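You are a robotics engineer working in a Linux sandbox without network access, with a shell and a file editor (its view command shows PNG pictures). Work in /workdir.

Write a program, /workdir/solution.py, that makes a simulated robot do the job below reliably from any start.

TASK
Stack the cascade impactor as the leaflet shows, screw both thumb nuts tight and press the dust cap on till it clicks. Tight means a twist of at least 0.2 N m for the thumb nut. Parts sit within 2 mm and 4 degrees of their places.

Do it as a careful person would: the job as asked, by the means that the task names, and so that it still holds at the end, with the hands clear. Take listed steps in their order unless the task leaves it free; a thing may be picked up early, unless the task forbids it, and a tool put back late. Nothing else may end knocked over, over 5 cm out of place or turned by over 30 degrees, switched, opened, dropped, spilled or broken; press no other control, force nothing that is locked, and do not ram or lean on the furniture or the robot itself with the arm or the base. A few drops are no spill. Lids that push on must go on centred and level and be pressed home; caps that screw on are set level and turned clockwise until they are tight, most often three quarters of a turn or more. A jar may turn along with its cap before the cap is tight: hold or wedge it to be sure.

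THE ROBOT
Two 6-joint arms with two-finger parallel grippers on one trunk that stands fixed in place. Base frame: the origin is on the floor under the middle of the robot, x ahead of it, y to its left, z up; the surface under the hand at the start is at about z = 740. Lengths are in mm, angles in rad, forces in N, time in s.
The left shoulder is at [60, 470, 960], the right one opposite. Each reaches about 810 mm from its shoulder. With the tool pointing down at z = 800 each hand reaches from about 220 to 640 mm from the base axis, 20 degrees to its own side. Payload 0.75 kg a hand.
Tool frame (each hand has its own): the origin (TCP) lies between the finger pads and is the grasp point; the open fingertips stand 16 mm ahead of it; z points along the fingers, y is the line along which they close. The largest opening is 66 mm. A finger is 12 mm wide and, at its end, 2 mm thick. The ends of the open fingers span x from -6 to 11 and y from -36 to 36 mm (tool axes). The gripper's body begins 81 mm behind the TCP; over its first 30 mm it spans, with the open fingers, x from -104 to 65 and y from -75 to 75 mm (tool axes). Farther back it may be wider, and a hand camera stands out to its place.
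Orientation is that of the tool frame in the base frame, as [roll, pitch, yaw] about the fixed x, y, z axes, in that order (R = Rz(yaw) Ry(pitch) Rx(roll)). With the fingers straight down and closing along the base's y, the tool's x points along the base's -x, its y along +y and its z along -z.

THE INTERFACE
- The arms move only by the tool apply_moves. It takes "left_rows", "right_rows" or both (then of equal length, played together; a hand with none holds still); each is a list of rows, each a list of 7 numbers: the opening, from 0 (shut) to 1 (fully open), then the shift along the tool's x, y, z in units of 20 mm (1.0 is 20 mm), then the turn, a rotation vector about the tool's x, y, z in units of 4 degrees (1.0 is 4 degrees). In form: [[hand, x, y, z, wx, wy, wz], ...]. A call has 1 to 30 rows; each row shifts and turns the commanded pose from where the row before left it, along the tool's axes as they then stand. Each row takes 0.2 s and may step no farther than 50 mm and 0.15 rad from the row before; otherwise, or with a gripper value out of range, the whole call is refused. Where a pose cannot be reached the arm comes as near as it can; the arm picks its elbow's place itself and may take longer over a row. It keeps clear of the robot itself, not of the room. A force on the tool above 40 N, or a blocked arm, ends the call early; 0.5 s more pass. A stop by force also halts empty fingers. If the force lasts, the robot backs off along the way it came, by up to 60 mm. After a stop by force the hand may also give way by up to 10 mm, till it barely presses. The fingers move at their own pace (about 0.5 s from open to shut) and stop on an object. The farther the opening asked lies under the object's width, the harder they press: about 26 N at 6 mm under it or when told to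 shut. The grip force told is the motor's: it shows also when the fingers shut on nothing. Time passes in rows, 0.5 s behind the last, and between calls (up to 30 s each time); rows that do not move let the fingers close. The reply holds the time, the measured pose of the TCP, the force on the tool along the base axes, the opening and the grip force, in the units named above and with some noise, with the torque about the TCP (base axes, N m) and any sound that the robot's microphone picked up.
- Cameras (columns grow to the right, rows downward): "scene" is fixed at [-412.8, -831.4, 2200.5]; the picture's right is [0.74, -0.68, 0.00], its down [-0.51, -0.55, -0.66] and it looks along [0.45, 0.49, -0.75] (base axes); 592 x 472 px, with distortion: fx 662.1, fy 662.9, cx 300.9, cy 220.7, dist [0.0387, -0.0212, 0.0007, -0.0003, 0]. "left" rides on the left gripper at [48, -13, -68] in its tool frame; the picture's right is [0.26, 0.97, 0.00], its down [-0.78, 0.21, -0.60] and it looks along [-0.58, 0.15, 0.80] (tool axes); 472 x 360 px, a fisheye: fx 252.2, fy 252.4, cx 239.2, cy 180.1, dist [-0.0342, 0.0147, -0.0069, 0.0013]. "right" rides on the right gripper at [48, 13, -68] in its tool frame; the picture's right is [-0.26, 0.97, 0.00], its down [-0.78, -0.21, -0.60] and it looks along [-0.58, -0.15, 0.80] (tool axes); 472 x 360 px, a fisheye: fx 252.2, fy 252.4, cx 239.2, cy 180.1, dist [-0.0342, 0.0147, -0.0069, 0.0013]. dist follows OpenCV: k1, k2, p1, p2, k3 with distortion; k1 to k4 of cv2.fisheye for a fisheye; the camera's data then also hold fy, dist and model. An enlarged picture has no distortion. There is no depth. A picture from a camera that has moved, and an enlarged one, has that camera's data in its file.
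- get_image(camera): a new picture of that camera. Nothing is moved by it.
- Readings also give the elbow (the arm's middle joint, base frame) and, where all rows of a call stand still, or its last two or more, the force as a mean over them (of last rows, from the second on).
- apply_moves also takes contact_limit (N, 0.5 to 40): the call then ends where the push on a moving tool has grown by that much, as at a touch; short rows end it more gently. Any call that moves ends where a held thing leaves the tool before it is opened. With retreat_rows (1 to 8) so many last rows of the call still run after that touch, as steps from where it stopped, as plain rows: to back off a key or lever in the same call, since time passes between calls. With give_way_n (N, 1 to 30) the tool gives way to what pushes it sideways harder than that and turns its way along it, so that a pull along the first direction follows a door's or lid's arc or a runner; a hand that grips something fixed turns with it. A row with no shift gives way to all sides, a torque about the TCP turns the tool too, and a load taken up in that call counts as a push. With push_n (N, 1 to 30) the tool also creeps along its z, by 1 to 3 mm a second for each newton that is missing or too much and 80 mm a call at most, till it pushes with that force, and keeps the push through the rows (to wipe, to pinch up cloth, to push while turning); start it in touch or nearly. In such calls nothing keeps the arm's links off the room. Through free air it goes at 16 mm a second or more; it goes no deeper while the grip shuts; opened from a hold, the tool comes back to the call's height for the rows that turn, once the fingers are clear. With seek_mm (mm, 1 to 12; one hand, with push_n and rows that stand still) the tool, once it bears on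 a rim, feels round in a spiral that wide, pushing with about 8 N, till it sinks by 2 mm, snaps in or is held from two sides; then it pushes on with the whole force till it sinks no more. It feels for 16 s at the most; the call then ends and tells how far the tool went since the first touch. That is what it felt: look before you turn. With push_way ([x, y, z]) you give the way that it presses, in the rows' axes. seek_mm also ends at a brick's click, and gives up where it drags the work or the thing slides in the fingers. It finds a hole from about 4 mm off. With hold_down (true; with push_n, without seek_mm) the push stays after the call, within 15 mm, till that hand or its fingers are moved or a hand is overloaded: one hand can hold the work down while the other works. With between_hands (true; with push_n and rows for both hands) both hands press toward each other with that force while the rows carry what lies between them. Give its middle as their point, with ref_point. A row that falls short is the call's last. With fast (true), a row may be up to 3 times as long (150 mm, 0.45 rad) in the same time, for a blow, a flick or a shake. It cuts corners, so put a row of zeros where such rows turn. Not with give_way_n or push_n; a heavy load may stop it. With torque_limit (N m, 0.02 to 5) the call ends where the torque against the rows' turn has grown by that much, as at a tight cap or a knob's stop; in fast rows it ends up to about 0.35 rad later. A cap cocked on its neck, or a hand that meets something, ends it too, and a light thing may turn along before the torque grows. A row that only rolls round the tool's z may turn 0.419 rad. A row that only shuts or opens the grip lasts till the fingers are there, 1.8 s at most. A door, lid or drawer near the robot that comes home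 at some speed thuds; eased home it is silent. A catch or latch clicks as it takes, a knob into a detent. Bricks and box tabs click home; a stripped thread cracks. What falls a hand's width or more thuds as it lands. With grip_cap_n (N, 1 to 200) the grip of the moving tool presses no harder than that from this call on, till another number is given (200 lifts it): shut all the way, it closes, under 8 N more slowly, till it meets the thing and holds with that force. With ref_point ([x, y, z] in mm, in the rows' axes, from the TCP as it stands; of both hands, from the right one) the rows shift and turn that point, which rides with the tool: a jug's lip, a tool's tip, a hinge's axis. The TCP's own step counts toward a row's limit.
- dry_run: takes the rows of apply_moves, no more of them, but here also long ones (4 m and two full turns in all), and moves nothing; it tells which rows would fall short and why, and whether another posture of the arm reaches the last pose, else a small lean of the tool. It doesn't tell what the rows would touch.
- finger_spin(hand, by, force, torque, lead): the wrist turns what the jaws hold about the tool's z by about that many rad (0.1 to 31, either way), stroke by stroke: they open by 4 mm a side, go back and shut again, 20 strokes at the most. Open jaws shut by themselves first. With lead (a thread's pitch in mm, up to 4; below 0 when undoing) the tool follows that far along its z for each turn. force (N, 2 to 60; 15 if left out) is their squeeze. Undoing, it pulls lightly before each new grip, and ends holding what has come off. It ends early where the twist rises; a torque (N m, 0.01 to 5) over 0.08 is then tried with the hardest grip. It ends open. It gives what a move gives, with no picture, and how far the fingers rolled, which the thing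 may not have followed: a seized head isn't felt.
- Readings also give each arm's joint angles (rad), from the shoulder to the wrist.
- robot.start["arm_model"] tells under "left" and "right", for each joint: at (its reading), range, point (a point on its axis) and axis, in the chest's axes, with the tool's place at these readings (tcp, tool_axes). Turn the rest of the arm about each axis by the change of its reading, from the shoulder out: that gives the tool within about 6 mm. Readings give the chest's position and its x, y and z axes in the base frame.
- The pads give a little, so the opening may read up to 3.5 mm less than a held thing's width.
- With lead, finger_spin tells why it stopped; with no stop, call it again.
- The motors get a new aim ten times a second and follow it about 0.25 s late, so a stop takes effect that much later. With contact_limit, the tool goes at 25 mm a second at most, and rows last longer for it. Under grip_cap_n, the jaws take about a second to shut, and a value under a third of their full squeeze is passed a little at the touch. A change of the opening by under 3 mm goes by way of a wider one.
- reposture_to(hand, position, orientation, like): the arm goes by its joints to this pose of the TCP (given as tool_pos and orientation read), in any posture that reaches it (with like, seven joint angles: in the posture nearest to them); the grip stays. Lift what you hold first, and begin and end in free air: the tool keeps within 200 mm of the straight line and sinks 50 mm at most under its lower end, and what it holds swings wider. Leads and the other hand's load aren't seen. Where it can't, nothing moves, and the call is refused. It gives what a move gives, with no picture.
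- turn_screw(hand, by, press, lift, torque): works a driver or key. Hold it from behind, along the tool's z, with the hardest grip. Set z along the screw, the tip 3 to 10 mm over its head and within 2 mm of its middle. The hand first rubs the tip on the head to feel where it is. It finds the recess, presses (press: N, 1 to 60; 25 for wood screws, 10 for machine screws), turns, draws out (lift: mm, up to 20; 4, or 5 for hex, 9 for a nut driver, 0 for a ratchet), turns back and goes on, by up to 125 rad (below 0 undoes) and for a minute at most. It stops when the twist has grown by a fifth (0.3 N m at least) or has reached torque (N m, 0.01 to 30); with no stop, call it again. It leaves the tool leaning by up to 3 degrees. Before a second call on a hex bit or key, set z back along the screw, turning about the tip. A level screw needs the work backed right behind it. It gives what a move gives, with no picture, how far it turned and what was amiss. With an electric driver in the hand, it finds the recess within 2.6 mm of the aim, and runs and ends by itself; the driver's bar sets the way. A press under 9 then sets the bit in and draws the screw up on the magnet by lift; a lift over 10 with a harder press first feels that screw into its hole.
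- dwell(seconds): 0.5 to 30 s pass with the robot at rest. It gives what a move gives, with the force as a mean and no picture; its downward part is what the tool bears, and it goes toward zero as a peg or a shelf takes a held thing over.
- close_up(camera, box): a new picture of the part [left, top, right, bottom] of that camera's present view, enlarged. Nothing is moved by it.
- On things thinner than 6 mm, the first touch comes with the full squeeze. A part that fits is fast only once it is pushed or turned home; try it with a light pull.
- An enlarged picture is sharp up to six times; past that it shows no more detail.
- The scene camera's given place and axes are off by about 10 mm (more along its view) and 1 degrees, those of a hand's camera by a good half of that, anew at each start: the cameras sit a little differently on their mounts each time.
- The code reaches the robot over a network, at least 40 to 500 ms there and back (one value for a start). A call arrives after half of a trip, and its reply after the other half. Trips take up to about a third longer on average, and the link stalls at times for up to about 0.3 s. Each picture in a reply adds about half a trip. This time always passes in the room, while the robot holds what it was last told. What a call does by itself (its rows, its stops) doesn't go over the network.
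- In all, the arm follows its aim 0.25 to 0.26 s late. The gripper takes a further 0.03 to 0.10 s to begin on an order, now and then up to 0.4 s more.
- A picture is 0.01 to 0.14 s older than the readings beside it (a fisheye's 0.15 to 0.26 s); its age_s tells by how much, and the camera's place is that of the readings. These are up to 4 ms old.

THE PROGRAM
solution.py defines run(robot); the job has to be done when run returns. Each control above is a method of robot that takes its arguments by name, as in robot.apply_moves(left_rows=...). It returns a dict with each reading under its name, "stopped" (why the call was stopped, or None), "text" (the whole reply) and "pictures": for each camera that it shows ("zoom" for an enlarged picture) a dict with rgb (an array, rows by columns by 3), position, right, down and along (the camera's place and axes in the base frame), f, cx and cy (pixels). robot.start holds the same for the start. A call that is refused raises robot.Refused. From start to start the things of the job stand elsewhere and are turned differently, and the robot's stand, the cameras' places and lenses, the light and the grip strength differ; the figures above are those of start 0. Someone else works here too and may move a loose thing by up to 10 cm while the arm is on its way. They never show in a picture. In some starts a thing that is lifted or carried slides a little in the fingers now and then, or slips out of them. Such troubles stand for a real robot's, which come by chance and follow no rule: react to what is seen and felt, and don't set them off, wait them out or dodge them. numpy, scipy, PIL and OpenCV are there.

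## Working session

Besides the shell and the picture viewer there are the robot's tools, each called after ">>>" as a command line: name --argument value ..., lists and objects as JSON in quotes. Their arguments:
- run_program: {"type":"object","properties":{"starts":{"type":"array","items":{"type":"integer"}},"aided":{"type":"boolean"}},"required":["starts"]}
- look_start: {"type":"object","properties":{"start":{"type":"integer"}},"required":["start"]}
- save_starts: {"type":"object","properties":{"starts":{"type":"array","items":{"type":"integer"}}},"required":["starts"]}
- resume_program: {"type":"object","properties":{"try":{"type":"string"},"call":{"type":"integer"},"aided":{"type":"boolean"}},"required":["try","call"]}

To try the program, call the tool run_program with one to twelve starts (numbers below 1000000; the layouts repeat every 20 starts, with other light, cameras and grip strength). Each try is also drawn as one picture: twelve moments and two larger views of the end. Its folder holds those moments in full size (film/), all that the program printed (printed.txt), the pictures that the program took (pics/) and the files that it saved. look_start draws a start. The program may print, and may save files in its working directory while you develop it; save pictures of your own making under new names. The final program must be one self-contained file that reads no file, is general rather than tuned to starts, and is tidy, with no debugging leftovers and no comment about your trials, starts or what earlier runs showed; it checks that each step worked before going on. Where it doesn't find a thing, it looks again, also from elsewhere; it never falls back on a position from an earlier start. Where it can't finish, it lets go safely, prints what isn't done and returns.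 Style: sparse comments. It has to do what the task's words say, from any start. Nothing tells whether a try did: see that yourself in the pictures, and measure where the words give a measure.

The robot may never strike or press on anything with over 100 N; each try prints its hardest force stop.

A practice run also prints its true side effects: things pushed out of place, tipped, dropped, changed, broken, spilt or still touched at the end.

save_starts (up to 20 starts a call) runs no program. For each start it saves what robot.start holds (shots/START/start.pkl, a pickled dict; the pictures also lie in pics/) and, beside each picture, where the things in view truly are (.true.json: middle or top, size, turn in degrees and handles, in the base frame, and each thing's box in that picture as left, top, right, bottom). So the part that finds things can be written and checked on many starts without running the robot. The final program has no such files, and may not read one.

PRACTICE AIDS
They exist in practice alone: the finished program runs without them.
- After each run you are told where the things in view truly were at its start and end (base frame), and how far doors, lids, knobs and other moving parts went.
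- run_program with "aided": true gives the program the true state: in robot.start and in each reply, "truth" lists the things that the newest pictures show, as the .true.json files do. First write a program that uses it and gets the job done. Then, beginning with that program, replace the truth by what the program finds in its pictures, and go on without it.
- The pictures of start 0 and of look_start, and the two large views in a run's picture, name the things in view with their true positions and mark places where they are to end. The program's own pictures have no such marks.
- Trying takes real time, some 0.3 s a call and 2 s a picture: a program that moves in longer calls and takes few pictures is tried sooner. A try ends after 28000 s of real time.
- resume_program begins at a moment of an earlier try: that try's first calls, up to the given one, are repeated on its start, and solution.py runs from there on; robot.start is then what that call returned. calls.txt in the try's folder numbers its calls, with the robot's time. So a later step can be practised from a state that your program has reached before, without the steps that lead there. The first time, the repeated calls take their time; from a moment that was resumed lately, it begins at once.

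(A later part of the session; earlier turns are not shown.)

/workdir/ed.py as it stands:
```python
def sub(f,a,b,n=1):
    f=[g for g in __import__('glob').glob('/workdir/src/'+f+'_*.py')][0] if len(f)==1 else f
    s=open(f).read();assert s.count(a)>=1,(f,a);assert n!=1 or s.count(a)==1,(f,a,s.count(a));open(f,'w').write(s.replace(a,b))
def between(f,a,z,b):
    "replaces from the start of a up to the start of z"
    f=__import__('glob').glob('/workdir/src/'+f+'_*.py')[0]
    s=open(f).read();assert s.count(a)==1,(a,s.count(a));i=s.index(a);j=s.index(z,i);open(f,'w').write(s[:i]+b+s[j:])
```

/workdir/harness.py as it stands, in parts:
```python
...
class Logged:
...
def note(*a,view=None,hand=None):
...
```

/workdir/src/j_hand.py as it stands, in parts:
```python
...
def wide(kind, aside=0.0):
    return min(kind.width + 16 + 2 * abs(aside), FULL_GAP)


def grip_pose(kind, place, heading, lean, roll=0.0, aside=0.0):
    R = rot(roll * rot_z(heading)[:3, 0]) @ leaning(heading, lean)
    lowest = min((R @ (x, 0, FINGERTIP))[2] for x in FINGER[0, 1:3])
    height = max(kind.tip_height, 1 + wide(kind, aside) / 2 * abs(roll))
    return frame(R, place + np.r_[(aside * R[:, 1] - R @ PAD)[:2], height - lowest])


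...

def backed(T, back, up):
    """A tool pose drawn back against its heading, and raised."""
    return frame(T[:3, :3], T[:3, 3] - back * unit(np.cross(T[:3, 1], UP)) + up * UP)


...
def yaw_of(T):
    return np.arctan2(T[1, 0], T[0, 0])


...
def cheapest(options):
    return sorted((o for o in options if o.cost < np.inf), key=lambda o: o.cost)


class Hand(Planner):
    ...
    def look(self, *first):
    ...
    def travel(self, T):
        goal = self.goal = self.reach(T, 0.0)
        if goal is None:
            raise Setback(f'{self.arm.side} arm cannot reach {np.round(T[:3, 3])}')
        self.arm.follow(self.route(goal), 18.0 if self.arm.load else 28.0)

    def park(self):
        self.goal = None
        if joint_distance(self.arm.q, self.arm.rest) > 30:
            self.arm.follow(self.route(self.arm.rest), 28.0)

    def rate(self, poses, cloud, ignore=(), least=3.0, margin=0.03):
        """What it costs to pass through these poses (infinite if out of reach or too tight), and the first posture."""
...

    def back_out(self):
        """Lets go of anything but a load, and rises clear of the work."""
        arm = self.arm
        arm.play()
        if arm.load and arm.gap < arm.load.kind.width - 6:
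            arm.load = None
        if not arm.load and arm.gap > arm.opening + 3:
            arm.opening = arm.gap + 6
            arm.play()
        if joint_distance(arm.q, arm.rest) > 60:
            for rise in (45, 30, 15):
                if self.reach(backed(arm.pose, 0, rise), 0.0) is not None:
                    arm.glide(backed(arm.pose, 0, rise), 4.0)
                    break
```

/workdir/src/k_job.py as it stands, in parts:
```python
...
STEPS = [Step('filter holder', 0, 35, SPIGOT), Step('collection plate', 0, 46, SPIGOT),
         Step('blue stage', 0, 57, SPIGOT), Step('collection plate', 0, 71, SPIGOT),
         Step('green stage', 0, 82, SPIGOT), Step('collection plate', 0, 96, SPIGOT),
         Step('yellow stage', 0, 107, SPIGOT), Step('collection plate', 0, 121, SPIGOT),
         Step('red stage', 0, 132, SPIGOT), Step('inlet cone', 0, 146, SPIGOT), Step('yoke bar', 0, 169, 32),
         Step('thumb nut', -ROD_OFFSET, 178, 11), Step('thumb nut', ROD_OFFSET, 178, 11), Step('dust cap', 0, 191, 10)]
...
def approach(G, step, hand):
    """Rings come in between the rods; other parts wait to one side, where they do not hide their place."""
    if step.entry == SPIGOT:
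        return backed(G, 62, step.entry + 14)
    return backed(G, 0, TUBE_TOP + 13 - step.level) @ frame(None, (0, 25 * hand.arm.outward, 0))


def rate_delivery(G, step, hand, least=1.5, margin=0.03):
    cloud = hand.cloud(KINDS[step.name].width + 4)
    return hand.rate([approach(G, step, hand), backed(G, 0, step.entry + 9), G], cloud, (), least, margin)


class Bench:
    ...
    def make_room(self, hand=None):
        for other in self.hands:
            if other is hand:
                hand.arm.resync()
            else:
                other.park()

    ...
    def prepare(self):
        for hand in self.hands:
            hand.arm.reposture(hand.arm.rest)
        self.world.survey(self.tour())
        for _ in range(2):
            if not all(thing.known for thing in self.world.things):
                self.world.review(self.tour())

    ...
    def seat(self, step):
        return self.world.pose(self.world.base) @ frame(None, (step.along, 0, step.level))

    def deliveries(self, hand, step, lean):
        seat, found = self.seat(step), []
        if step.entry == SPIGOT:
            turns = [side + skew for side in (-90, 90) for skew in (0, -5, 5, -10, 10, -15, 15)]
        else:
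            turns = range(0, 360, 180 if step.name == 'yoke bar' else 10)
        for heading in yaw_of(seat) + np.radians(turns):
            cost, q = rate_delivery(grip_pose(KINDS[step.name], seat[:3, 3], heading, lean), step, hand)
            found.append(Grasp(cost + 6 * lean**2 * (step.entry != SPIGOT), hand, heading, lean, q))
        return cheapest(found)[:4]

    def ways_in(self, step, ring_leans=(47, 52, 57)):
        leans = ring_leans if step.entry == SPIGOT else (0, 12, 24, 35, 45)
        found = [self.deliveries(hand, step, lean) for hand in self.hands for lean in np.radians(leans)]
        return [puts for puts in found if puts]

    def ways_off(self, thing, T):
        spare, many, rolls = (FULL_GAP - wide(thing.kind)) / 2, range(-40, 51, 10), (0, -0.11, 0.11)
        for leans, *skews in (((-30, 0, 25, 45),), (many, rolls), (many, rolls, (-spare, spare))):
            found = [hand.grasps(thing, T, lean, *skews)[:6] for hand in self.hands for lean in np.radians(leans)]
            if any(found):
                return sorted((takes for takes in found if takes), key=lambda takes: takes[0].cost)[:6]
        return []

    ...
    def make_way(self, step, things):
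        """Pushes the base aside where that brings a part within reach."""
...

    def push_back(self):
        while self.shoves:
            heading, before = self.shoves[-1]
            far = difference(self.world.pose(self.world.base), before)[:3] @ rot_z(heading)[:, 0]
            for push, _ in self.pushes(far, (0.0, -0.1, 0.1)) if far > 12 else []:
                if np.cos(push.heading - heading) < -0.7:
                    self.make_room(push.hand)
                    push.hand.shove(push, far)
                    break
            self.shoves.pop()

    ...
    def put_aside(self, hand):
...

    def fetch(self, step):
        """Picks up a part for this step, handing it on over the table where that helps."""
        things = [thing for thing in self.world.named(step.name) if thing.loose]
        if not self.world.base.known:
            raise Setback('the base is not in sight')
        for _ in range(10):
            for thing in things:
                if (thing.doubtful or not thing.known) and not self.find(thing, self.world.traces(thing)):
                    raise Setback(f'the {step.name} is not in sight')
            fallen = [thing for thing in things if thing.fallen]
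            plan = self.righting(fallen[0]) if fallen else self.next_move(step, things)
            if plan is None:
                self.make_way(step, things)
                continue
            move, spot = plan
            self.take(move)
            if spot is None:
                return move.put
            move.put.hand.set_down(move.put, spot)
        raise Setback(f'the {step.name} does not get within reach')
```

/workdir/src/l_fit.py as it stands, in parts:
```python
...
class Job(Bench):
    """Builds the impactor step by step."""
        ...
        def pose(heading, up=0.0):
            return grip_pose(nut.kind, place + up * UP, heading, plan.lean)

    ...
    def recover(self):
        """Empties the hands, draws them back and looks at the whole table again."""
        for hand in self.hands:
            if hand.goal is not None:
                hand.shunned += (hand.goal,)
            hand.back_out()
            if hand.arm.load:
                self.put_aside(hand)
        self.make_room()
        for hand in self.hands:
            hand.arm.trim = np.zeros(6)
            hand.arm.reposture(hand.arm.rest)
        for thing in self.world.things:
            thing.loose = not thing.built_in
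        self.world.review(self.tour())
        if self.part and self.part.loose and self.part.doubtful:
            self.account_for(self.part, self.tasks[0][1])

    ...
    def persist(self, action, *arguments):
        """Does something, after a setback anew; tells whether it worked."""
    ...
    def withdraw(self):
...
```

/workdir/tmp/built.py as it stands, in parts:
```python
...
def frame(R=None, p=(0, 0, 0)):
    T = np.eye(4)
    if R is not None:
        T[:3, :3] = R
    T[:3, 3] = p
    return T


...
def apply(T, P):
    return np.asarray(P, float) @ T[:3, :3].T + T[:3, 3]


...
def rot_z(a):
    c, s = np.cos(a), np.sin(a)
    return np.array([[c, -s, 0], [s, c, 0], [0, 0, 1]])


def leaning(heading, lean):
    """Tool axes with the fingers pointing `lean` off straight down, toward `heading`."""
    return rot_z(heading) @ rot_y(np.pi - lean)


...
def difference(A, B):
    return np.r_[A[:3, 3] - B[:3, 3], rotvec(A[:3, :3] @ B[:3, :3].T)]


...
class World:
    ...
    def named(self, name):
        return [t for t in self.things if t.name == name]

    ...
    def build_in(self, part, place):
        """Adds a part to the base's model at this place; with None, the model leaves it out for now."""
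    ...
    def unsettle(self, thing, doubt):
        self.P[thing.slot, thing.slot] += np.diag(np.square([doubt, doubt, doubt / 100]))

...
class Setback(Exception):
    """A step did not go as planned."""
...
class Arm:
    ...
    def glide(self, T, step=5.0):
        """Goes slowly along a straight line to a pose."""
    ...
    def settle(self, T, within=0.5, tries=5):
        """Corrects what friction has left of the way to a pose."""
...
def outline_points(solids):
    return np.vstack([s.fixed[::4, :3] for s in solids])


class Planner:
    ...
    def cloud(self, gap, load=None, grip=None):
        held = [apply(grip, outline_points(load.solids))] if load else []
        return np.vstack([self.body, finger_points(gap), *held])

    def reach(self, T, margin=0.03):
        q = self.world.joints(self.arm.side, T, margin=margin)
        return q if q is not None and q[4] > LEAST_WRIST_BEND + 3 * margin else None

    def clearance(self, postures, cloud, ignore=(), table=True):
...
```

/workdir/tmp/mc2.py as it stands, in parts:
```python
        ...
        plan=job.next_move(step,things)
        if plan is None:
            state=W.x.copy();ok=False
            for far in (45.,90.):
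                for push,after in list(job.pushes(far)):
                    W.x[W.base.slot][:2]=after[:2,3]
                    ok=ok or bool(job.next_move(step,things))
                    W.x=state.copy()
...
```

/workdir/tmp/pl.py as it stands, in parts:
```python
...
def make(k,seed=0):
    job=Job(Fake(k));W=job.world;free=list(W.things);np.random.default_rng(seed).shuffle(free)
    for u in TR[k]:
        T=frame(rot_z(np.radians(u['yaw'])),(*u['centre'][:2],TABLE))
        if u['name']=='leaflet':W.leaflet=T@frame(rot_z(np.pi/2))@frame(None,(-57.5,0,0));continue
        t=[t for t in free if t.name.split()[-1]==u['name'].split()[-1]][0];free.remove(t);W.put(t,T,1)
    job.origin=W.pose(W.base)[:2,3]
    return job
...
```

```bash
cd /workdir && export OMP_NUM_THREADS=1 && cat > tmp/wi2.py <<'EOF'
import sys;sys.path[:0]=['/workdir','/workdir/tmp']
from pl import *
np.set_printoptions(precision=0,suppress=True,linewidth=200)
k=2;shown=0;nf=0
for seed in range(40):
        g=np.random.default_rng(seed*20+k);job=make(k,seed);W=job.world
        W.x[:56]=g.normal(size=56)*np.tile(ARM_ERRORS,2)*.7
        d=g.normal(size=2)*3;W.leaflet[:2,3]+=d+g.normal(size=2)*3
        for t in W.things:W.x[t.slot][:2]+=d
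        for s,step in enumerate(STEPS[:10]):
            W.x[W.base.slot]+=g.normal(size=3)*[1.3,1.3,.02]
            t=[t for t in W.named(step.name) if t.loose][0]
            if 3<s<9 and not job.ways_in(step):
                print(seed,s,W.x[W.base.slot]*[1,1,57.3],W.leaflet[:2,3]);nf+=1
                if shown<3:
                  shown+=1;seat=job.seat(step)
                  for h in job.hands:
                   for lean in (47,52,57,59):
                    for side in (-90,90):
                      o=[]
                      for skew in range(-20,21,5):
                        G=grip_pose(KINDS[step.name],seat[:3,3],yaw_of(seat)+np.radians(side+skew),np.radians(lean))
                        qs=[h.reach(T) for T in (approach(G,step,h),backed(G,0,14),G)];c=h.cloud(54)
                        o.append(''.join('X' if q is None else '.' for q in qs) if any(q is None for q in qs) else '%.0f/%.0f'%(h.clearance(qs,c,(),False),h.clearance(qs,c,[W.base],False)))
                      if any('/' in a or '.' in a for a in o):print('  ',h.arm.side,lean,round(np.degrees(yaw_of(seat))+side),*o)
                break
            t.loose=False;W.build_in(t,(step.along,0,step.level))
print(nf)
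EOF
python tmp/wi2.py; for d in runs/0[23]*_start{2,22,42,82}; do echo $d; grep -h "==" $d/out.txt | cut -c1-90 | head -14; done 2>/dev/null | tail -32
```

```text
1 4 [ 380.   17. -150.] [473.  18.]
   left 47 -60 -2/56 .XX XXX XXX XXX XXX XXX XXX XXX
   left 52 -60 -4/55 -5/63 .XX XXX XXX XXX XXX XXX .XX
   left 57 -60 -6/54 -2/61 0/69 .X. .XX XXX .XX .X. -6/50
   left 59 -60 -6/53 -1/61 0/69 2/78 X.X XXX 0/68 -1/59 -6/50
   right 47 -240 -2/29 -4/19 -3/9 -1/-1 -9/-9 -17/-17 -28/-28 -40/-40 X..
   right 52 -240 -3/27 -5/16 -1/5 -5/-5 -14/-14 -23/-23 -38/-38 -52/-52 XXX
   right 57 -240 -6/24 -3/12 -0/1 -9/-9 -18/-18 -33/-33 -49/-49 -63/-63 XXX
   right 59 -240 -6/23 -2/11 -0/-0 -11/-11 -20/-20 -37/-37 -53/-53 X.. XXX
4 6 [ 379.   17. -146.] [475.  22.]
   left 47 -56 -2/72 .XX XXX XXX XXX XXX XXX XXX -2/71
   left 52 -56 -3/72 -5/79 XXX XXX XXX XXX XXX .XX -3/62
   left 57 -56 -6/71 -3/79 -0/87 .X. XXX .XX .X. -2/61 -6/55
   left 59 -56 -6/70 -1/78 0/87 3/89 XXX 3/75 0/66 -1/59 -6/52
   right 47 -236 -2/30 -4/20 -3/10 0/1 -6/-6 -16/-16 -29/-29 -42/-42 X..
   right 52 -236 -3/27 -5/16 -1/6 -3/-3 -12/-12 -28/-28 -41/-41 -54/-54 X..
   right 57 -236 -6/24 -3/12 -0/2 -8/-8 -21/-21 -37/-37 -52/-52 -66/-66 X..
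   right 59 -236 -6/22 -1/11 0/0 -9/-9 -25/-25 -41/-41 -56/-56 -70/-70 X.X
32 4 [ 379.   24. -148.] [476.  16.]
   left 47 -58 -2/63 XXX XXX XXX XXX XXX XXX XXX XXX
   left 52 -58 -3/62 .X. .XX XXX XXX XXX XXX XXX .XX
   left 57 -58 -6/61 -2/69 -0/77 .X. .X. XXX .X. -2/54 -6/46
   left 59 -58 -6/61 -1/69 0/77 3/81 3/75 XXX 0/63 -1/53 -6/45
   right 47 -238 -2/27 -4/17 -4/7 -2/-2 -10/-10 -17/-17 -30/-30 -43/-43 X..
   right 52 -238 -3/25 -5/14 -1/3 -6/-6 -15/-15 -29/-29 -42/-42 -55/-55 X..
   right 57 -238 -6/22 -3/10 -1/-1 -10/-10 -21/-21 -37/-37 -53/-53 -67/-67 X..
   right 59 -238 -6/21 -1/9 -2/-2 -12/-12 -25/-25 -41/-41 -57/-57 -71/-71 X.X
34 5 [ 384.   20. -151.] [478.  13.]
4
327 == yoke bar left [4.2 0.3 2.8] [-0.2 25.   0.   0.   0.5]
runs/0[23]*_start22
runs/027_start42
29 == filter holder right [6.5 0.4 0.9] [166.8  30.   25.    0.   24.8]
48 == filter holder left [7.4 1.6 4.9] [-74.9 -62.6  57.    0.    2.3]
74 == collection plate left [8.  1.2 5. ] [275.  -62.3  57.    0.    4.9]
99 == blue stage left [8.4 0.6 4.6] [288.4 -61.8  57.    0.    8.6]
127 == collection plate left [8.8 0.5 5.2] [264.2 -61.2  57.    0.   10.2]
155 == green stage right [4.  0.4 1.3] [275.2  40.   45.    0.    9.1]
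175 == green stage left [7.  0.7 4.8] [275.8 -61.7  57.    0.    4.7]
201 == collection plate left [9.2 0.5 6.1] [221.6 -67.1  57.    0.   10.1]
226 == yellow stage left [9.4 0.5 5.7] [246.9 -67.2  57.    0.   11.3]
254 == collection plate right [7.6 0.4 5.3] [167.  117.8  47.    0.    7.4]
278 == red stage right [5.1 0.6 3.6] [117.4 117.   47.    0.    0.7]
303 == inlet cone left [6.8 0.6 4.7] [282.4 -78.2  47.    0.    3.4]
324 == yoke bar left [2.1 1.1 0.4] [242.3 225.   45.    0.    0.8]
341 == yoke bar left [4.3 0.3 2.8] [45.1 26.1  0.   0.   0.6]
runs/030_start82
29 == filter holder right [6.5 0.5 0.8] [168.7  30.   25.    0.   25. ]
49 == filter holder left [7.6 1.7 5. ] [-75.1 -63.2  57.    0.    2.3]
72 == collection plate left [9.  1.3 5. ] [224.8 -63.1  57.    0.   10.8]
91 == blue stage left [8.4 0.6 4.6] [284.5 -62.4  57.    0.    8.9]
117 == collection plate left [8.8 0.5 5.2] [262.7 -62.5  57.    0.   10.1]
139 == green stage right [4.6 0.3 1.4] [241.2  30.   25.    0.   11.3]
160 == green stage left [7.3 1.8 4.8] [290.  -63.1  57.    0.    2. ]
217 == green stage left [9.1 1.6 6.9] [286.7 -68.2  57.    0.    0.9]
242 == collection plate left [8.6 0.6 6.1] [264.1 -67.9  57.    0.    5.7]
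267 == yellow stage left [9.4 0.5 5.7] [253.8 -67.4  57.    0.   11. ]
289 == collection plate right [7.2 0.4 5. ] [166.  117.7  47.    0.    7.4]
310 == red stage right [5.  0.6 3.6] [119.8 116.5  47.    0.    1. ]
330 == inlet cone left [6.7 0.5 4.7] [280.3 -78.3  47.    0.    3.5]
356 == yoke bar left [1.8 0.8 0.4] [241.7 225.   45.    0.    0.7]
```

```bash
cd /workdir && export OMP_NUM_THREADS=1 && python - <<'EOF'
from ed import *
sub('l',"""                if hand.arm.load:
                    hand.back_out()
                    self.put_aside(hand)
                hand.park()
""","""                if hand.arm.load:
                    self.empty(hand)
                hand.park()
""")
sub('l',"""            hand.back_out()
            if hand.arm.load:
                self.put_aside(hand)
        self.make_room()
""","""            self.empty(hand)
        self.make_room()
""")
sub('k',"""    def fetch(self, step):
""","""    def empty(self, hand):
        hand.back_out()
        if hand.arm.load:
            self.put_aside(hand)

    def fetch(self, step):
""")
between('k',"    def deliveries(self, hand, step, lean):","    def ways_off(",'''    def deliveries(self, hand, step, lean, grain):
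        seat, found = self.seat(step), []
        if step.entry == SPIGOT:
            turns = [side + skew for side in (-90, 90) for skew in np.arange(-15, 16, grain)]
        else:
            turns = range(0, 360, 180 if step.name == 'yoke bar' else 10)
        for heading in yaw_of(seat) + np.radians(turns):
            cost, q = rate_delivery(grip_pose(KINDS[step.name], seat[:3, 3], heading, lean), step, hand)
            found.append(Grasp(cost + 6 * lean**2 * (step.entry != SPIGOT), hand, heading, lean, q))
        return cheapest(found)[:4]

    def ways_in(self, step, ring_leans=(47, 52, 57)):
        usual = ring_leans if step.entry == SPIGOT else (0, 12, 24, 35, 45)
        for leans, grain in ((usual, 5), (np.linspace(usual[0] - 2, usual[-1] + 2, 8), 1.5)):
            found = [self.deliveries(hand, step, lean, grain) for hand in self.hands for lean in np.radians(leans)]
            if any(found):
                return [puts for puts in found if puts]
        return []

''')
sub('j',"""def backed(T, back, up):
""",'''def hook_pose(yoke, heading, lean):
    """The tool pose at which the shut fingertips stand in the yoke's middle hole."""
    R = leaning(heading, lean)
    return frame(R, yoke[:3, 3] + 4.5 * UP - R @ (PAD[0], 0, FINGERTIP))


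def backed(T, back, up):
''')
sub('j',"""    def back_out(self):
""",'''    def drag(self, yoke, hook, shift):
        arm, world = self.arm, self.world
        arm.opening = wide(yoke.kind)
        self.travel(backed(hook_pose(world.pose(yoke), hook.heading, hook.lean), 0, 50))
        world.unsettle(yoke, 1.5)
        for up, opening in ((12, arm.opening), (7, 0.0)):
            if not self.look(yoke):
                raise Setback('the yoke bar is not where it was')
            G, arm.opening = hook_pose(world.pose(yoke), hook.heading, hook.lean), opening
            arm.settle(backed(G, 0, up), 1.5, 3)
        arm.settle(G, np.array([3.0, 3.0, 1.0]), 3)
        note('hooked', difference(arm.pose, G)[:3], arm.force)  # dev
        yoke.doubtful = True
        arm.glide(shift @ G, 2.0)
        note('dragged', difference(arm.pose, shift @ G)[:3], arm.force)  # dev
        world.put(yoke, shift @ world.pose(yoke), 3.0)
        arm.glide(backed(arm.pose, 0, 25))
        arm.opening = wide(yoke.kind)
        arm.glide(backed(arm.pose, 0, 25))
        yoke.doubtful = not self.look(yoke)

    def back_out(self):
''')
sub('k',"""    def push_back(self):
""",'''    def draw_out(self, yoke):
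        """Drags a yoke that no hand can grip to where one can; tells whether there was a way."""
        T, found = self.world.pose(yoke), []
        outline = apply(T, outline_points(yoke.solids))
        for far, bearing in itertools.product((30, 55), np.radians(range(0, 360, 45))):
            way = far * rot_z(bearing)[:, 0]
            shift, room = frame(None, way), self.world.room(yoke, np.vstack([outline + way / 2, outline + way])).min()
            for takes in self.ways_off(yoke, shift @ T)[:1] if room > 5 else []:
                for hand, heading, lean in itertools.product(self.hands, np.radians(range(0, 360, 30)), (0.0, 0.2)):
                    G = hook_pose(T, heading, lean)
                    cost, q = hand.rate([backed(G, 0, 50), G, shift @ G], hand.cloud(wide(yoke.kind)), [yoke], 4.0)
                    found.append((Grasp(cost + takes[0].cost + 5 * lean, hand, heading, lean, q), shift))
        hook, shift = min(found, key=lambda option: option[0].cost, default=(None, None))
        if hook is None or hook.cost == np.inf:
            return False
        note('hook', hook.hand.arm.side, hook.cost, np.degrees([hook.heading, hook.lean]), shift[:2, 3])  # dev
        self.make_room(hook.hand)
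        hook.hand.drag(yoke, hook, shift)
        return True

    def push_back(self):
''')
sub('k',"""            if plan is None:
                self.make_way(step, things)
                continue
""","""            if plan is None:
                stuck = step.name == 'yoke bar' and not self.ways_off(things[0], self.world.pose(things[0]))
                if not (stuck and self.draw_out(things[0])):
                    self.make_way(step, things)
                continue
""")
EOF
grep -n "deliveries(" src/*.py tmp/mock*.py; sed -i 's/if shown<3/if shown<1/; s/for seed in range(40)/for seed in range(120)/' tmp/wi2.py; python tmp/wi2.py
cat > tmp/hook.py <<'EOF'
import sys,os,traceback;sys.path[:0]=['/workdir/src','/workdir']
from harness import *
import l_fit
from l_fit import *
def run(robot):
    k=int(os.getcwd().split('start')[-1])
    robot=Logged(robot);job=Job(robot);job.prepare();W=job.world;t=W.named('yoke bar')[0]
    def trial():
        put=job.fetch(STEPS[10]);job.put_aside(put.hand)
    job.tasks=[(job.install,STEPS[10])];l_fit.TRIES=3
    if k!=3007:
        for _ in range(2):job.persist(lambda:note('DRAWN',job.draw_out(t),t.doubtful,W.x[t.slot]*[1,1,57.3]))
    else:job.persist(trial)
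    job.withdraw()
EOF
cp tmp/hook.py solution.py
```

```text
src/k_job.py:127:    def deliveries(self, hand, step, lean, grain):
src/k_job.py:141:            found = [self.deliveries(hand, step, lean, grain) for hand in self.hands for lean in np.radians(leans)]
1 6 [ 378.   18. -149.] [473.  18.]
   left 47 -59 -2/66 XXX XXX XXX XXX XXX XXX XXX XXX
   left 52 -59 -4/65 .XX XXX XXX XXX XXX XXX XXX .XX
   left 57 -59 -6/64 -2/71 .X. .XX XXX XXX .XX .XX -6/58
   left 59 -59 -6/63 -1/71 0/79 .X. XXX XXX .XX .X. -6/56
   right 47 -239 -2/35 -4/25 -3/15 0/6 -3/-3 -10/-10 -22/-22 -35/-35 X..
   right 52 -239 -3/33 -5/22 -1/11 1/1 -7/-7 -19/-19 -33/-33 -47/-47 X.X
   right 57 -239 -6/30 -3/18 -0/7 -3/-3 -12/-12 -28/-28 -43/-43 -58/-58 XXX
   right 59 -239 -6/29 -2/17 0/6 -4/-4 -15/-15 -32/-32 -48/-48 -62/-62 XXX
46 7 [ 391.   22. -146.] [489.  18.]
73 5 [ 376.   23. -151.] [471.  15.]
77 6 [ 378.   28. -146.] [474.  25.]
104 7 [ 382.   21. -148.] [476.  26.]
110 7 [ 379.   25. -147.] [474.  15.]
6
```

>>> run_program --starts '[3007,4001,4011,4014]' --aided true

```text
start 3007: the program ran to its end; ended at 139 s after 65 calls; force stops 0; side effects: none; picture: runs/032_start3007/film.png
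truly, at the start (base frame, mm): impactor base middle [422.0, 72.0, 834.0], turned -9.0 degrees; filter holder middle [405.0, -168.0, 748.0], turned -96.0 degrees; collection plate middle [449.0, -53.0, 748.0], turned -163.0 degrees; jet stage middle [426.0, 292.0, 749.0], turned 49.0 degrees; collection plate middle [455.0, 396.0, 748.0], turned -30.0 degrees; jet stage middle [412.0, -285.0, 749.0], turned 165.0 degrees; collection plate middle [353.0, 419.0, 748.0], turned -87.0 degrees; jet stage middle [420.0, 209.0, 749.0], turned -173.0 degrees; collection plate middle [345.0, 213.0, 748.0], turned 170.0 degrees; jet stage middle [509.0, -257.0, 749.0], turned 41.0 degrees; inlet cone middle [282.0, 296.0, 767.0], turned -127.0 degrees; yoke bar middle [252.0, 95.0, 744.0], turned -93.0 degrees; thumb nut middle [341.0, -184.0, 747.0], turned -125.0 degrees; thumb nut middle [274.0, -227.0, 747.0], turned -143.0 degrees; dust cap middle [372.0, -76.0, 748.0], turned 70.0 degrees; leaflet middle [574.0, 94.0, 888.0], turned -90.0 degrees
truly, at the end (base frame, mm): impactor base middle [422.0, 72.0, 834.0], turned -9.0 degrees; filter holder middle [405.0, -168.0, 748.0], turned -96.0 degrees; collection plate middle [449.0, -53.0, 748.0], turned -163.0 degrees; jet stage middle [426.0, 292.0, 749.0], turned 49.0 degrees; collection plate middle [455.0, 396.0, 748.0], turned -30.0 degrees; jet stage middle [412.0, -285.0, 749.0], turned 165.0 degrees; collection plate middle [353.0, 419.0, 748.0], turned -87.0 degrees; jet stage middle [420.0, 209.0, 749.0], turned -173.0 degrees; collection plate middle [345.0, 213.0, 748.0], turned 170.0 degrees; jet stage middle [509.0, -257.0, 749.0], turned 41.0 degrees; inlet cone middle [282.0, 296.0, 767.0], turned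 -127.0 degrees; yoke bar middle [284.0, -22.0, 744.0], turned -1.0 degrees; thumb nut middle [341.0, -184.0, 747.0], turned -125.0 degrees; thumb nut middle [274.0, -227.0, 747.0], turned -143.0 degrees; dust cap middle [372.0, -76.0, 748.0], turned 70.0 degrees

start 4001: the program ran to its end; ended at 396 s after 170 calls; force stops 0; side effects: none; picture: runs/032_start4001/film.png
truly, at the start (base frame, mm): impactor base middle [396.0, -98.0, 834.0], turned -11.0 degrees; filter holder middle [250.0, -470.0, 748.0], turned 11.0 degrees; collection plate middle [432.0, -286.0, 748.0], turned 88.0 degrees; jet stage middle [480.0, 32.0, 749.0], turned 177.0 degrees; collection plate middle [264.0, 8.0, 748.0], turned 65.0 degrees; jet stage middle [413.0, -213.0, 749.0], turned 15.0 degrees; collection plate middle [267.0, 216.0, 748.0], turned 90.0 degrees; jet stage middle [443.0, 204.0, 749.0], turned -60.0 degrees; collection plate middle [400.0, 29.0, 748.0], turned 110.0 degrees; jet stage middle [538.0, -387.0, 749.0], turned -119.0 degrees; inlet cone middle [405.0, 124.0, 767.0], turned -95.0 degrees; yoke bar middle [259.0, -122.0, 744.0], turned 94.0 degrees; thumb nut middle [307.0, -221.0, 747.0], turned -169.0 degrees; thumb nut middle [300.0, -318.0, 747.0], turned -39.0 degrees; dust cap middle [468.0, -345.0, 748.0], turned -145.0 degrees; leaflet middle [583.0, -80.0, 888.0], turned -90.0 degrees
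truly, at the end (base frame, mm): impactor base middle [396.0, -98.0, 834.0], turned -11.0 degrees; filter holder middle [250.0, -470.0, 748.0], turned 11.0 degrees; collection plate middle [432.0, -286.0, 748.0], turned 88.0 degrees; jet stage middle [480.0, 32.0, 749.0], turned 177.0 degrees; collection plate middle [264.0, 8.0, 748.0], turned 65.0 degrees; jet stage middle [413.0, -213.0, 749.0], turned 15.0 degrees; collection plate middle [267.0, 216.0, 748.0], turned 90.0 degrees; jet stage middle [443.0, 204.0, 749.0], turned -60.0 degrees; collection plate middle [400.0, 29.0, 748.0], turned 110.0 degrees; jet stage middle [538.0, -387.0, 749.0], turned -119.0 degrees; inlet cone middle [405.0, 124.0, 767.0], turned -95.0 degrees; yoke bar middle [279.0, -138.0, 744.0], turned 94.0 degrees; thumb nut middle [307.0, -221.0, 747.0], turned -169.0 degrees; thumb nut middle [300.0, -318.0, 747.0], turned -39.0 degrees; dust cap middle [468.0, -345.0, 748.0], turned -145.0 degrees
Setback: the yoke bar is not where it was
Setback: the yoke bar is not where it was
Setback: the yoke bar is not where it was

start 4011: the program ran to its end; ended at 306 s after 124 calls; force stops 0; side effects: none; picture: runs/032_start4011/film.png
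truly, at the start (base frame, mm): impactor base middle [393.0, -24.0, 834.0], turned -71.0 degrees; filter holder middle [420.0, -346.0, 748.0], turned 27.0 degrees; collection plate middle [461.0, -164.0, 748.0], turned 71.0 degrees; jet stage middle [281.0, 342.0, 749.0], turned 134.0 degrees; collection plate middle [314.0, 229.0, 748.0], turned 177.0 degrees; jet stage middle [302.0, -179.0, 749.0], turned -111.0 degrees; collection plate middle [275.0, 140.0, 748.0], turned 116.0 degrees; jet stage middle [580.0, 258.0, 749.0], turned 139.0 degrees; collection plate middle [371.0, 123.0, 748.0], turned 112.0 degrees; jet stage middle [521.0, -281.0, 749.0], turned -92.0 degrees; inlet cone middle [467.0, 134.0, 767.0], turned -87.0 degrees; yoke bar middle [263.0, 24.0, 744.0], turned 84.0 degrees; thumb nut middle [592.0, -300.0, 747.0], turned 115.0 degrees; thumb nut middle [425.0, -238.0, 747.0], turned 24.0 degrees; dust cap middle [257.0, -332.0, 748.0], turned 165.0 degrees; leaflet middle [583.0, -30.0, 888.0], turned -90.0 degrees
truly, at the end (base frame, mm): impactor base middle [393.0, -24.0, 834.0], turned -71.0 degrees; filter holder middle [420.0, -346.0, 748.0], turned 27.0 degrees; collection plate middle [461.0, -164.0, 748.0], turned 71.0 degrees; jet stage middle [281.0, 342.0, 749.0], turned 134.0 degrees; collection plate middle [314.0, 229.0, 748.0], turned 177.0 degrees; jet stage middle [302.0, -179.0, 749.0], turned -111.0 degrees; collection plate middle [275.0, 140.0, 748.0], turned 116.0 degrees; jet stage middle [580.0, 258.0, 749.0], turned 139.0 degrees; collection plate middle [371.0, 123.0, 748.0], turned 112.0 degrees; jet stage middle [521.0, -281.0, 749.0], turned -92.0 degrees; inlet cone middle [467.0, 134.0, 767.0],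 turned -87.0 degrees; yoke bar middle [267.0, -3.0, 744.0], turned 83.0 degrees; thumb nut middle [592.0, -300.0, 747.0], turned 115.0 degrees; thumb nut middle [425.0, -238.0, 747.0], turned 24.0 degrees; dust cap middle [257.0, -332.0, 748.0], turned 165.0 degrees; impinger head middle [322.0, 720.0, 803.0], turned -90.0 degrees
Setback: the yoke bar is not where it was
Setback: the yoke bar is not where it was
Setback: the yoke bar is not where it was

start 4014: the program ran to its end; ended at 281 s after 116 calls; force stops 0; side effects: none; picture: runs/032_start4014/film.png
truly, at the start (base frame, mm): impactor base middle [404.0, 26.0, 834.0], turned -56.0 degrees; filter holder middle [537.0, -419.0, 748.0], turned 146.0 degrees; collection plate middle [445.0, -219.0, 748.0], turned 2.0 degrees; jet stage middle [538.0, 175.0, 749.0], turned 171.0 degrees; collection plate middle [414.0, 166.0, 748.0], turned 102.0 degrees; jet stage middle [417.0, -317.0, 749.0], turned 36.0 degrees; collection plate middle [247.0, 61.0, 748.0], turned -8.0 degrees; jet stage middle [291.0, 248.0, 749.0], turned -130.0 degrees; collection plate middle [305.0, 156.0, 748.0], turned -102.0 degrees; jet stage middle [286.0, -259.0, 749.0], turned 28.0 degrees; inlet cone middle [492.0, 256.0, 767.0], turned -41.0 degrees; yoke bar middle [295.0, -80.0, 744.0], turned -90.0 degrees; thumb nut middle [241.0, -45.0, 747.0], turned 17.0 degrees; thumb nut middle [347.0, -126.0, 747.0], turned 58.0 degrees; dust cap middle [424.0, -92.0, 748.0], turned -164.0 degrees; leaflet middle [583.0, -80.0, 888.0], turned -90.0 degrees
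truly, at the end (base frame, mm): impactor base middle [404.0, 26.0, 834.0], turned -56.0 degrees; filter holder middle [537.0, -419.0, 748.0], turned 146.0 degrees; collection plate middle [445.0, -219.0, 748.0], turned 2.0 degrees; jet stage middle [538.0, 175.0, 749.0], turned 171.0 degrees; collection plate middle [414.0, 166.0, 748.0], turned 102.0 degrees; jet stage middle [417.0, -317.0, 749.0], turned 36.0 degrees; collection plate middle [247.0, 61.0, 748.0], turned -8.0 degrees; jet stage middle [291.0, 248.0, 749.0], turned -130.0 degrees; collection plate middle [305.0, 156.0, 748.0], turned -102.0 degrees; jet stage middle [286.0, -259.0, 749.0], turned 28.0 degrees; inlet cone middle [492.0, 256.0, 767.0], turned -41.0 degrees; yoke bar middle [277.0, -99.0, 744.0], turned -92.0 degrees; thumb nut middle [241.0, -45.0, 747.0], turned 17.0 degrees; thumb nut middle [347.0, -126.0, 747.0], turned 58.0 degrees; dust cap middle [424.0, -92.0, 748.0], turned -164.0 degrees; impinger head middle [322.0, 670.0, 803.0], turned -90.0 degrees
Setback: the yoke bar is not where it was
Setback: the yoke bar is not where it was
Setback: the yoke bar is not where it was
```

```bash
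cd /workdir && for d in runs/032_*; do echo $d; grep -E "==|hook|dragged|DRAWN|SETB|look" $d/out.txt | cut -c1-110 | head -24; done; cat show.py | head -30; ls runs/032_start4011/pics | head -40 | tr '\n' ' '
```

```text
runs/032_start3007
29 == yoke bar left [3.9 2.  0.2] [268.2   0.   10.    0.    4.5] 12.0
31 look left [] 6 [-0.1  0.1 -1.4 -1.9  1.7 -1.1]
33 look left [] 6 [ 0.3 -0.5 -0.9 -1.5 -1.4 -0.9]
37 look left [] 3 [-0.2  0.3 -0.1  0.2  1.   0. ]
39 look left [] 2 [-0.9  0.9 -0.2  2.2  3.3  1. ]
44 look left [] 3 [ 0.5  0.7 -1.1 -0.6 -3.1 -0.8]
45 == yoke bar left [1.1 0.1 0.3] [ 0.1 -7.8  0.   0.   0.7] 0
47 look left [] 3 [-0.   0.1 -0.7 -2.   1.3  0. ]
49 look left [] 3 [ 0.2 -0.2 -0.1  0.8 -0.6 -0.9]
56 look left [] 2 [ 0.3  0.   0.5 -0.2 -1.7  0.1]
58 look left [] 2 [-0.2  0.1 -0.3 -0.1  1.3  0.2]
63 look left ['yoke bar'] 2 [ 0.2 -0.1  0.  -1.5 -0.1  0.1]
runs/032_start4001
80 hook right 0.9745927786751363 [180.   0.] [ 21.2 -21.2]
83 look right [] 4 [ 0.2  0.8 -1.8 -2.4 -0.2 -1.3]
86 look right [] 3 [-0.1  0.  -0.3  0.6 -1.2 -0.7]
90 hooked [ 0.8  0.2 -1.1] [ 1.7  3.2 -1.5]
91 dragged [-0.5  2.   0.5] [-0.2  0.2 -0.9]
94 look right ['yoke bar'] 3 [ 0.2 -0.9  0.5  2.7  5.8 -1.2]
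94 DRAWN True True [ 276.7 -145.1   94.6]
94 hook right 1.2752815334608711 [150.   0.] [ 0. 55.]
97 look right ['yoke bar'] 1 [ 0.2  0.   0.6  0.5 -1.2  1.6]
97 SETBACK the yoke bar is not where it was
129 hook right 3.043477911511807 [330.   11.5] [ 0. 30.]
132 look right ['yoke bar'] 5 [ 1.1 -1.5 -0.2  3.1  0.9  2.1]
132 SETBACK the yoke bar is not where it was
164 hook right 3.338054039400014 [210.   0.] [-30.   0.]
168 look right ['yoke bar'] 2 [ 0.4  0.2 -0.3 -0.9  0.5  0.4]
168 SETBACK the yoke bar is not where it was
runs/032_start4011
28 hook left 0.2850898585912205 [330.   0.] [ -0. -30.]
32 look left [] 3 [ 0.7 -0.4 -2.   5.6  6.5  2.4]
36 look left [] 4 [ 0.2 -0.2 -0.1 -0.9  0.4 -0.4]
39 hooked [-0.2 -0.1 -0.4] [ 0.7 -2.7  0.4]
40 dragged [ 2.8  0.7 -1.2] [ 1.9 -4.2  4. ]
43 look left ['yoke bar'] 4 [-0.1  0.2 -0.   0.1  0.7  0.1]
43 DRAWN True True [269.3  -6.6  84.2]
43 hook right 0.10034215765668777 [60.  0.] [ 21.2 -21.2]
49 look right ['yoke bar'] 4 [ 0.4 -0.7 -1.6 -3.9  2.5  1.2]
49 SETBACK the yoke bar is not where it was
81 hook left 0.13750107511010784 [300.   0.] [ 21.2 -21.2]
85 look left ['yoke bar'] 6 [ 0.5  0.3 -0.4  1.4 -0.8 -3.1]
85 SETBACK the yoke bar is not where it was
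118 hook right 0.23761135765817915 [330.   0.] [ -0. -55.]
122 look right ['yoke bar'] 4 [ 0.5 -0.1 -0.6 -8.4 -1.7  3.1]
122 SETBACK the yoke bar is not where it was
runs/032_start4014
28 hook right 0.05403171317181795 [60.  0.] [-21.2 -21.2]
31 look right [] 6 [ 0.3  1.3 -1.5  2.7 -0.6  3.5]
35 look right [] 5 [ 0.2 -0.  -0.2  0.3  1.3 -0.3]
38 hooked [0.8 1.4 0.6] [1.4 1.5 1.2]
39 dragged [2.4 1.5 0.2] [2.4 2.4 0.4]
42 look right ['yoke bar'] 6 [-0.  -0.4  0.4  0.1 -1.5 -0.1]
42 DRAWN True True [ 280.  -101.6   90.6]
42 hook right 0.05602757548504237 [60.  0.] [21.2 21.2]
45 look right ['yoke bar'] 6 [-0.  -0.1 -0.1  0.2  0.5  0.8]
45 SETBACK the yoke bar is not where it was
77 hook right 0.23952627095575793 [330.   0.] [ -0. -30.]
80 look right ['yoke bar'] 5 [ 0.   0.1 -0.6  1.1  6.6 -1.5]
80 SETBACK the yoke bar is not where it was
112 hook right 0.2947360284950886 [120.   0.] [ -0. -30.]
115 look right ['yoke bar'] 5 [ 0.1  0.4  0.3 -0.4 -0.7  0.6]
115 SETBACK the yoke bar is not where it was
# show.py RUN n1 n2 ... [-r raw] [-s scale] [-c cols] [-g gain] [-b l,t,r,b]
import sys;sys.path.insert(0,'/workdir')
from dev import *
from harness import *
from l_fit import *
def looks(d):
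    out={}
    with open(d+'/looks.pkl','rb') as f:
        while 1:
            try:x=pickle.load(f);out[x['n']]=x
            except EOFError:return out
def rundir(k):return sorted(glob.glob(f'/workdir/runs/{k}*'))[0] if not os.path.isdir(f'/workdir/runs/{k}') else f'/workdir/runs/{k}'
def items(k):
    it=[]
    for name,T in k['things']:
        so=list(KINDS[name].solids)
        if name=='base':so+=[Placed(KINDS[n].solids,P) for n,(_,P) in zip([s.name for s in STEPS],k['stack'])]
        it.append((so,T))
    if k['load']:it.append((KINDS[k['load'][0]].solids,k['pose']@inv(k['mount'])@k['load'][1]))
    return it
def draw(v,it,scale,gain):
    im=cv2.resize((255*(v.rgb/255.)**(1/gain)).astype(np.uint8),None,fx=scale,fy=scale,interpolation=cv2.INTER_CUBIC)
    base=list(v.blockers)
    for so,T in it:
        v.blockers=base+[(s,inv(v.pose)@U) for s,U in it if s is not so]
        E=v.model_edges(so,T)[0]
        for p in v.trace(E,T)[0]:
            x,y=np.round((p+.5)*scale-.5).astype(int);im[y:y+1+(scale>2),x:x+1+(scale>2)]=(255,0,255) if so is not it[-1][0] else (255,255,0)
    return im
if __name__=='__main__':
000_left.json 000_left.png 000_right.json 000_right.png 000_scene.json 000_scene.png 005_left.json 005_left.png 007_left.json 007_left.png 010_left.json 010_left.png 012_left.json 012_left.png 015_left.json 015_left.png 017_left.json 017_left.png 021_right.json 021_right.png 024_right.json 024_right.png 026_right.json 026_right.png 029_right.json 029_right.png 031_right.json 031_right.png 034_right.json 034_right.png 042_left.json 042_left.png 047_left.json 047_left.png 057_left.json 057_left.png 065_right.json 065_right.png 075_left.json 075_left.png 
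```

```bash
cd /workdir && export OMP_NUM_THREADS=1 && python - <<'EOF'
from ed import *
sub('j',"""        yoke.doubtful = True
        arm.glide(shift @ G, 2.0)
""","""        arm.glide(shift @ G, 2.0)
""")
sub('k',"""        self.make_room(hook.hand)
        hook.hand.drag(yoke, hook, shift)
""","""        self.part = yoke
        self.make_room(hook.hand)
        hook.hand.drag(yoke, hook, shift)
""")
EOF
sed -n 135,385p src/g_world.py | grep -n -A32 "def review" ; cat > tmp/hook.py <<'EOF'
import sys,os,traceback;sys.path[:0]=['/workdir/src','/workdir']
from harness import *
import l_fit
from l_fit import *
def run(robot):
    k=int(os.getcwd().split('start')[-1])
    robot=Logged(robot);job=Job(robot);job.prepare();W=job.world;t=W.named('yoke bar')[0]
    def spoil():
        T=W.pose(t);shift=frame(None,(222-T[0,3],0,0));o=[]
        for hand,h,l in itertools.product(job.hands,np.radians(range(0,360,30)),(0,.2)):
            G=hook_pose(T,h,l);c,q=hand.rate([backed(G,0,50),G,shift@G],hand.cloud(42),[t],4.0);o.append(Grasp(c,hand,h,l,q))
        g=cheapest(o)[0];job.make_room(g.hand);g.hand.drag(t,g,shift);note('DRAWN',t.doubtful,W.x[t.slot]*[1,1,57.3])
    def trial():
        put=job.fetch(STEPS[10]);job.put_aside(put.hand)
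    job.tasks=[(job.install,STEPS[10])];l_fit.TRIES=3
    job.persist(spoil);job.persist(trial)
    job.withdraw()
EOF
cp tmp/hook.py solution.py
```

```text
195:    def review(self, views):
196-        """Finds anew the base and what these pictures do not show standing in its place."""
197-        for thing in self.things:
198-            self.unsettle(thing, 1.0)
199-            if thing.fallen or thing.doubtful:
200-                thing.lay(0.0)
201-                thing.known, thing.doubtful = False, True
202-        base_known, self.base.known = self.base.known, False
203-        seen = [thing for view in views for thing in self.update(view)]
204-        lost = [thing for thing in self.things if thing.loose and seen.count(thing) < 2]
205-        note('review', [(t.name, seen.count(t)) for t in self.things if t.loose], 'lost', [t.name for t in lost])  # dev
206-        self.locate(views, lost)
207-        found = []
208-        for view, thing in itertools.product(views, lost):
209-            thing.known = thing.known or thing in seen or (thing is self.base and base_known)
210-            if thing.known:
211-                self.enter(view)
212-                found += [thing] * self.confirm(view, thing)
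213-        note('found', [(t.name, t.known, found.count(t), self.x[t.slot] * [1, 1, 57.3]) for t in lost])  # dev
214-
215-    def update(self, view, first=()):
216-        """Refines the state on the nearest things in a picture; gives those that it shows where expected."""
217-        self.enter(view)
218-        far = {t: np.linalg.norm(self.pose(t)[:3, 3] - view.pose[:3, 3]) for t in self.on_table()}
219-        near = sorted((t for t in far if far[t] < 460 and not t.doubtful), key=lambda t: (t not in first, far[t]))
220-        return [t for t in near if self.confirm(view, t)]
221-
222-    def find_mount(self, views):
223-        """Where the camera truly sits on the hand, from the open fingers: they stay dark in all these pictures."""
224-        nominal, fingers, slack = camera_mount(views[0].side), [Fingers(views[0].gap)], spread(5.0, 0.006)
225-        brightest = np.max([view.rgb for view in views], (0, 3))
226-        level = cv2.threshold(brightest, 0, 255, cv2.THRESH_OTSU)[0]
227-        outline = EdgeView(dict(views[0].pic, rgb=np.dstack(3 * [np.clip(brightest, 0.6 * level, 1.3 * level)])))
```

>>> run_program --starts '[4027,4011]' --aided true

```text
start 4027: the program ran to its end; ended at 185 s after 76 calls; force stops 0; side effects: none; picture: runs/033_start4027/film.png
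truly, at the start (base frame, mm): impactor base middle [422.0, 72.0, 834.0], turned -9.0 degrees; filter holder middle [405.0, -168.0, 748.0], turned -96.0 degrees; collection plate middle [449.0, -53.0, 748.0], turned -163.0 degrees; jet stage middle [426.0, 292.0, 749.0], turned 49.0 degrees; collection plate middle [455.0, 396.0, 748.0], turned -30.0 degrees; jet stage middle [412.0, -285.0, 749.0], turned 165.0 degrees; collection plate middle [353.0, 419.0, 748.0], turned -87.0 degrees; jet stage middle [420.0, 209.0, 749.0], turned -173.0 degrees; collection plate middle [345.0, 213.0, 748.0], turned 170.0 degrees; jet stage middle [509.0, -257.0, 749.0], turned 41.0 degrees; inlet cone middle [282.0, 296.0, 767.0], turned -127.0 degrees; yoke bar middle [252.0, 95.0, 744.0], turned -93.0 degrees; thumb nut middle [341.0, -184.0, 747.0], turned -125.0 degrees; thumb nut middle [274.0, -227.0, 747.0], turned -143.0 degrees; dust cap middle [372.0, -76.0, 748.0], turned 70.0 degrees; leaflet middle [574.0, 94.0, 888.0], turned -90.0 degrees
truly, at the end (base frame, mm): impactor base middle [422.0, 72.0, 834.0], turned -9.0 degrees; filter holder middle [405.0, -168.0, 748.0], turned -96.0 degrees; collection plate middle [449.0, -53.0, 748.0], turned -163.0 degrees; jet stage middle [426.0, 292.0, 749.0], turned 49.0 degrees; collection plate middle [455.0, 396.0, 748.0], turned -30.0 degrees; jet stage middle [412.0, -285.0, 749.0], turned 165.0 degrees; collection plate middle [353.0, 419.0, 748.0], turned -87.0 degrees; jet stage middle [420.0, 209.0, 749.0], turned -173.0 degrees; collection plate middle [345.0, 213.0, 748.0], turned 170.0 degrees; jet stage middle [509.0, -257.0, 749.0], turned 41.0 degrees; inlet cone middle [282.0, 296.0, 767.0], turned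 -127.0 degrees; yoke bar middle [283.0, 122.0, 744.0], turned -90.0 degrees; thumb nut middle [341.0, -184.0, 747.0], turned -125.0 degrees; thumb nut middle [274.0, -227.0, 747.0], turned -143.0 degrees; dust cap middle [372.0, -76.0, 748.0], turned 70.0 degrees; impinger head middle [322.0, 820.0, 803.0], turned -90.0 degrees

start 4011: the program ran to its end; ended at 203 s after 83 calls; force stops 0; side effects: none; picture: runs/033_start4011/film.png
truly, at the start (base frame, mm): impactor base middle [393.0, -24.0, 834.0], turned -71.0 degrees; filter holder middle [420.0, -346.0, 748.0], turned 27.0 degrees; collection plate middle [461.0, -164.0, 748.0], turned 71.0 degrees; jet stage middle [281.0, 342.0, 749.0], turned 134.0 degrees; collection plate middle [314.0, 229.0, 748.0], turned 177.0 degrees; jet stage middle [302.0, -179.0, 749.0], turned -111.0 degrees; collection plate middle [275.0, 140.0, 748.0], turned 116.0 degrees; jet stage middle [580.0, 258.0, 749.0], turned 139.0 degrees; collection plate middle [371.0, 123.0, 748.0], turned 112.0 degrees; jet stage middle [521.0, -281.0, 749.0], turned -92.0 degrees; inlet cone middle [467.0, 134.0, 767.0], turned -87.0 degrees; yoke bar middle [263.0, 24.0, 744.0], turned 84.0 degrees; thumb nut middle [592.0, -300.0, 747.0], turned 115.0 degrees; thumb nut middle [425.0, -238.0, 747.0], turned 24.0 degrees; dust cap middle [257.0, -332.0, 748.0], turned 165.0 degrees; leaflet middle [583.0, -30.0, 888.0], turned -90.0 degrees
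truly, at the end (base frame, mm): impactor base middle [393.0, -24.0, 834.0], turned -71.0 degrees; filter holder middle [420.0, -346.0, 748.0], turned 27.0 degrees; collection plate middle [461.0, -164.0, 748.0], turned 71.0 degrees; jet stage middle [281.0, 342.0, 749.0], turned 134.0 degrees; jet stage middle [302.0, -179.0, 749.0], turned -111.0 degrees; collection plate middle [275.0, 140.0, 748.0], turned 116.0 degrees; jet stage middle [580.0, 258.0, 749.0], turned 139.0 degrees; collection plate middle [371.0, 123.0, 748.0], turned 112.0 degrees; jet stage middle [521.0, -281.0, 749.0], turned -92.0 degrees; inlet cone middle [467.0, 134.0, 767.0], turned -87.0 degrees; yoke bar middle [274.0, -58.0, 744.0], turned 90.0 degrees; thumb nut middle [592.0, -300.0, 747.0], turned 115.0 degrees; thumb nut middle [425.0, -238.0, 747.0], turned 24.0 degrees; dust cap middle [257.0, -332.0, 748.0], turned 165.0 degrees; impinger head middle [322.0, 720.0, 803.0], turned -90.0 degrees; impinger head middle [264.0, 720.0, 803.0], turned 90.0 degrees
```

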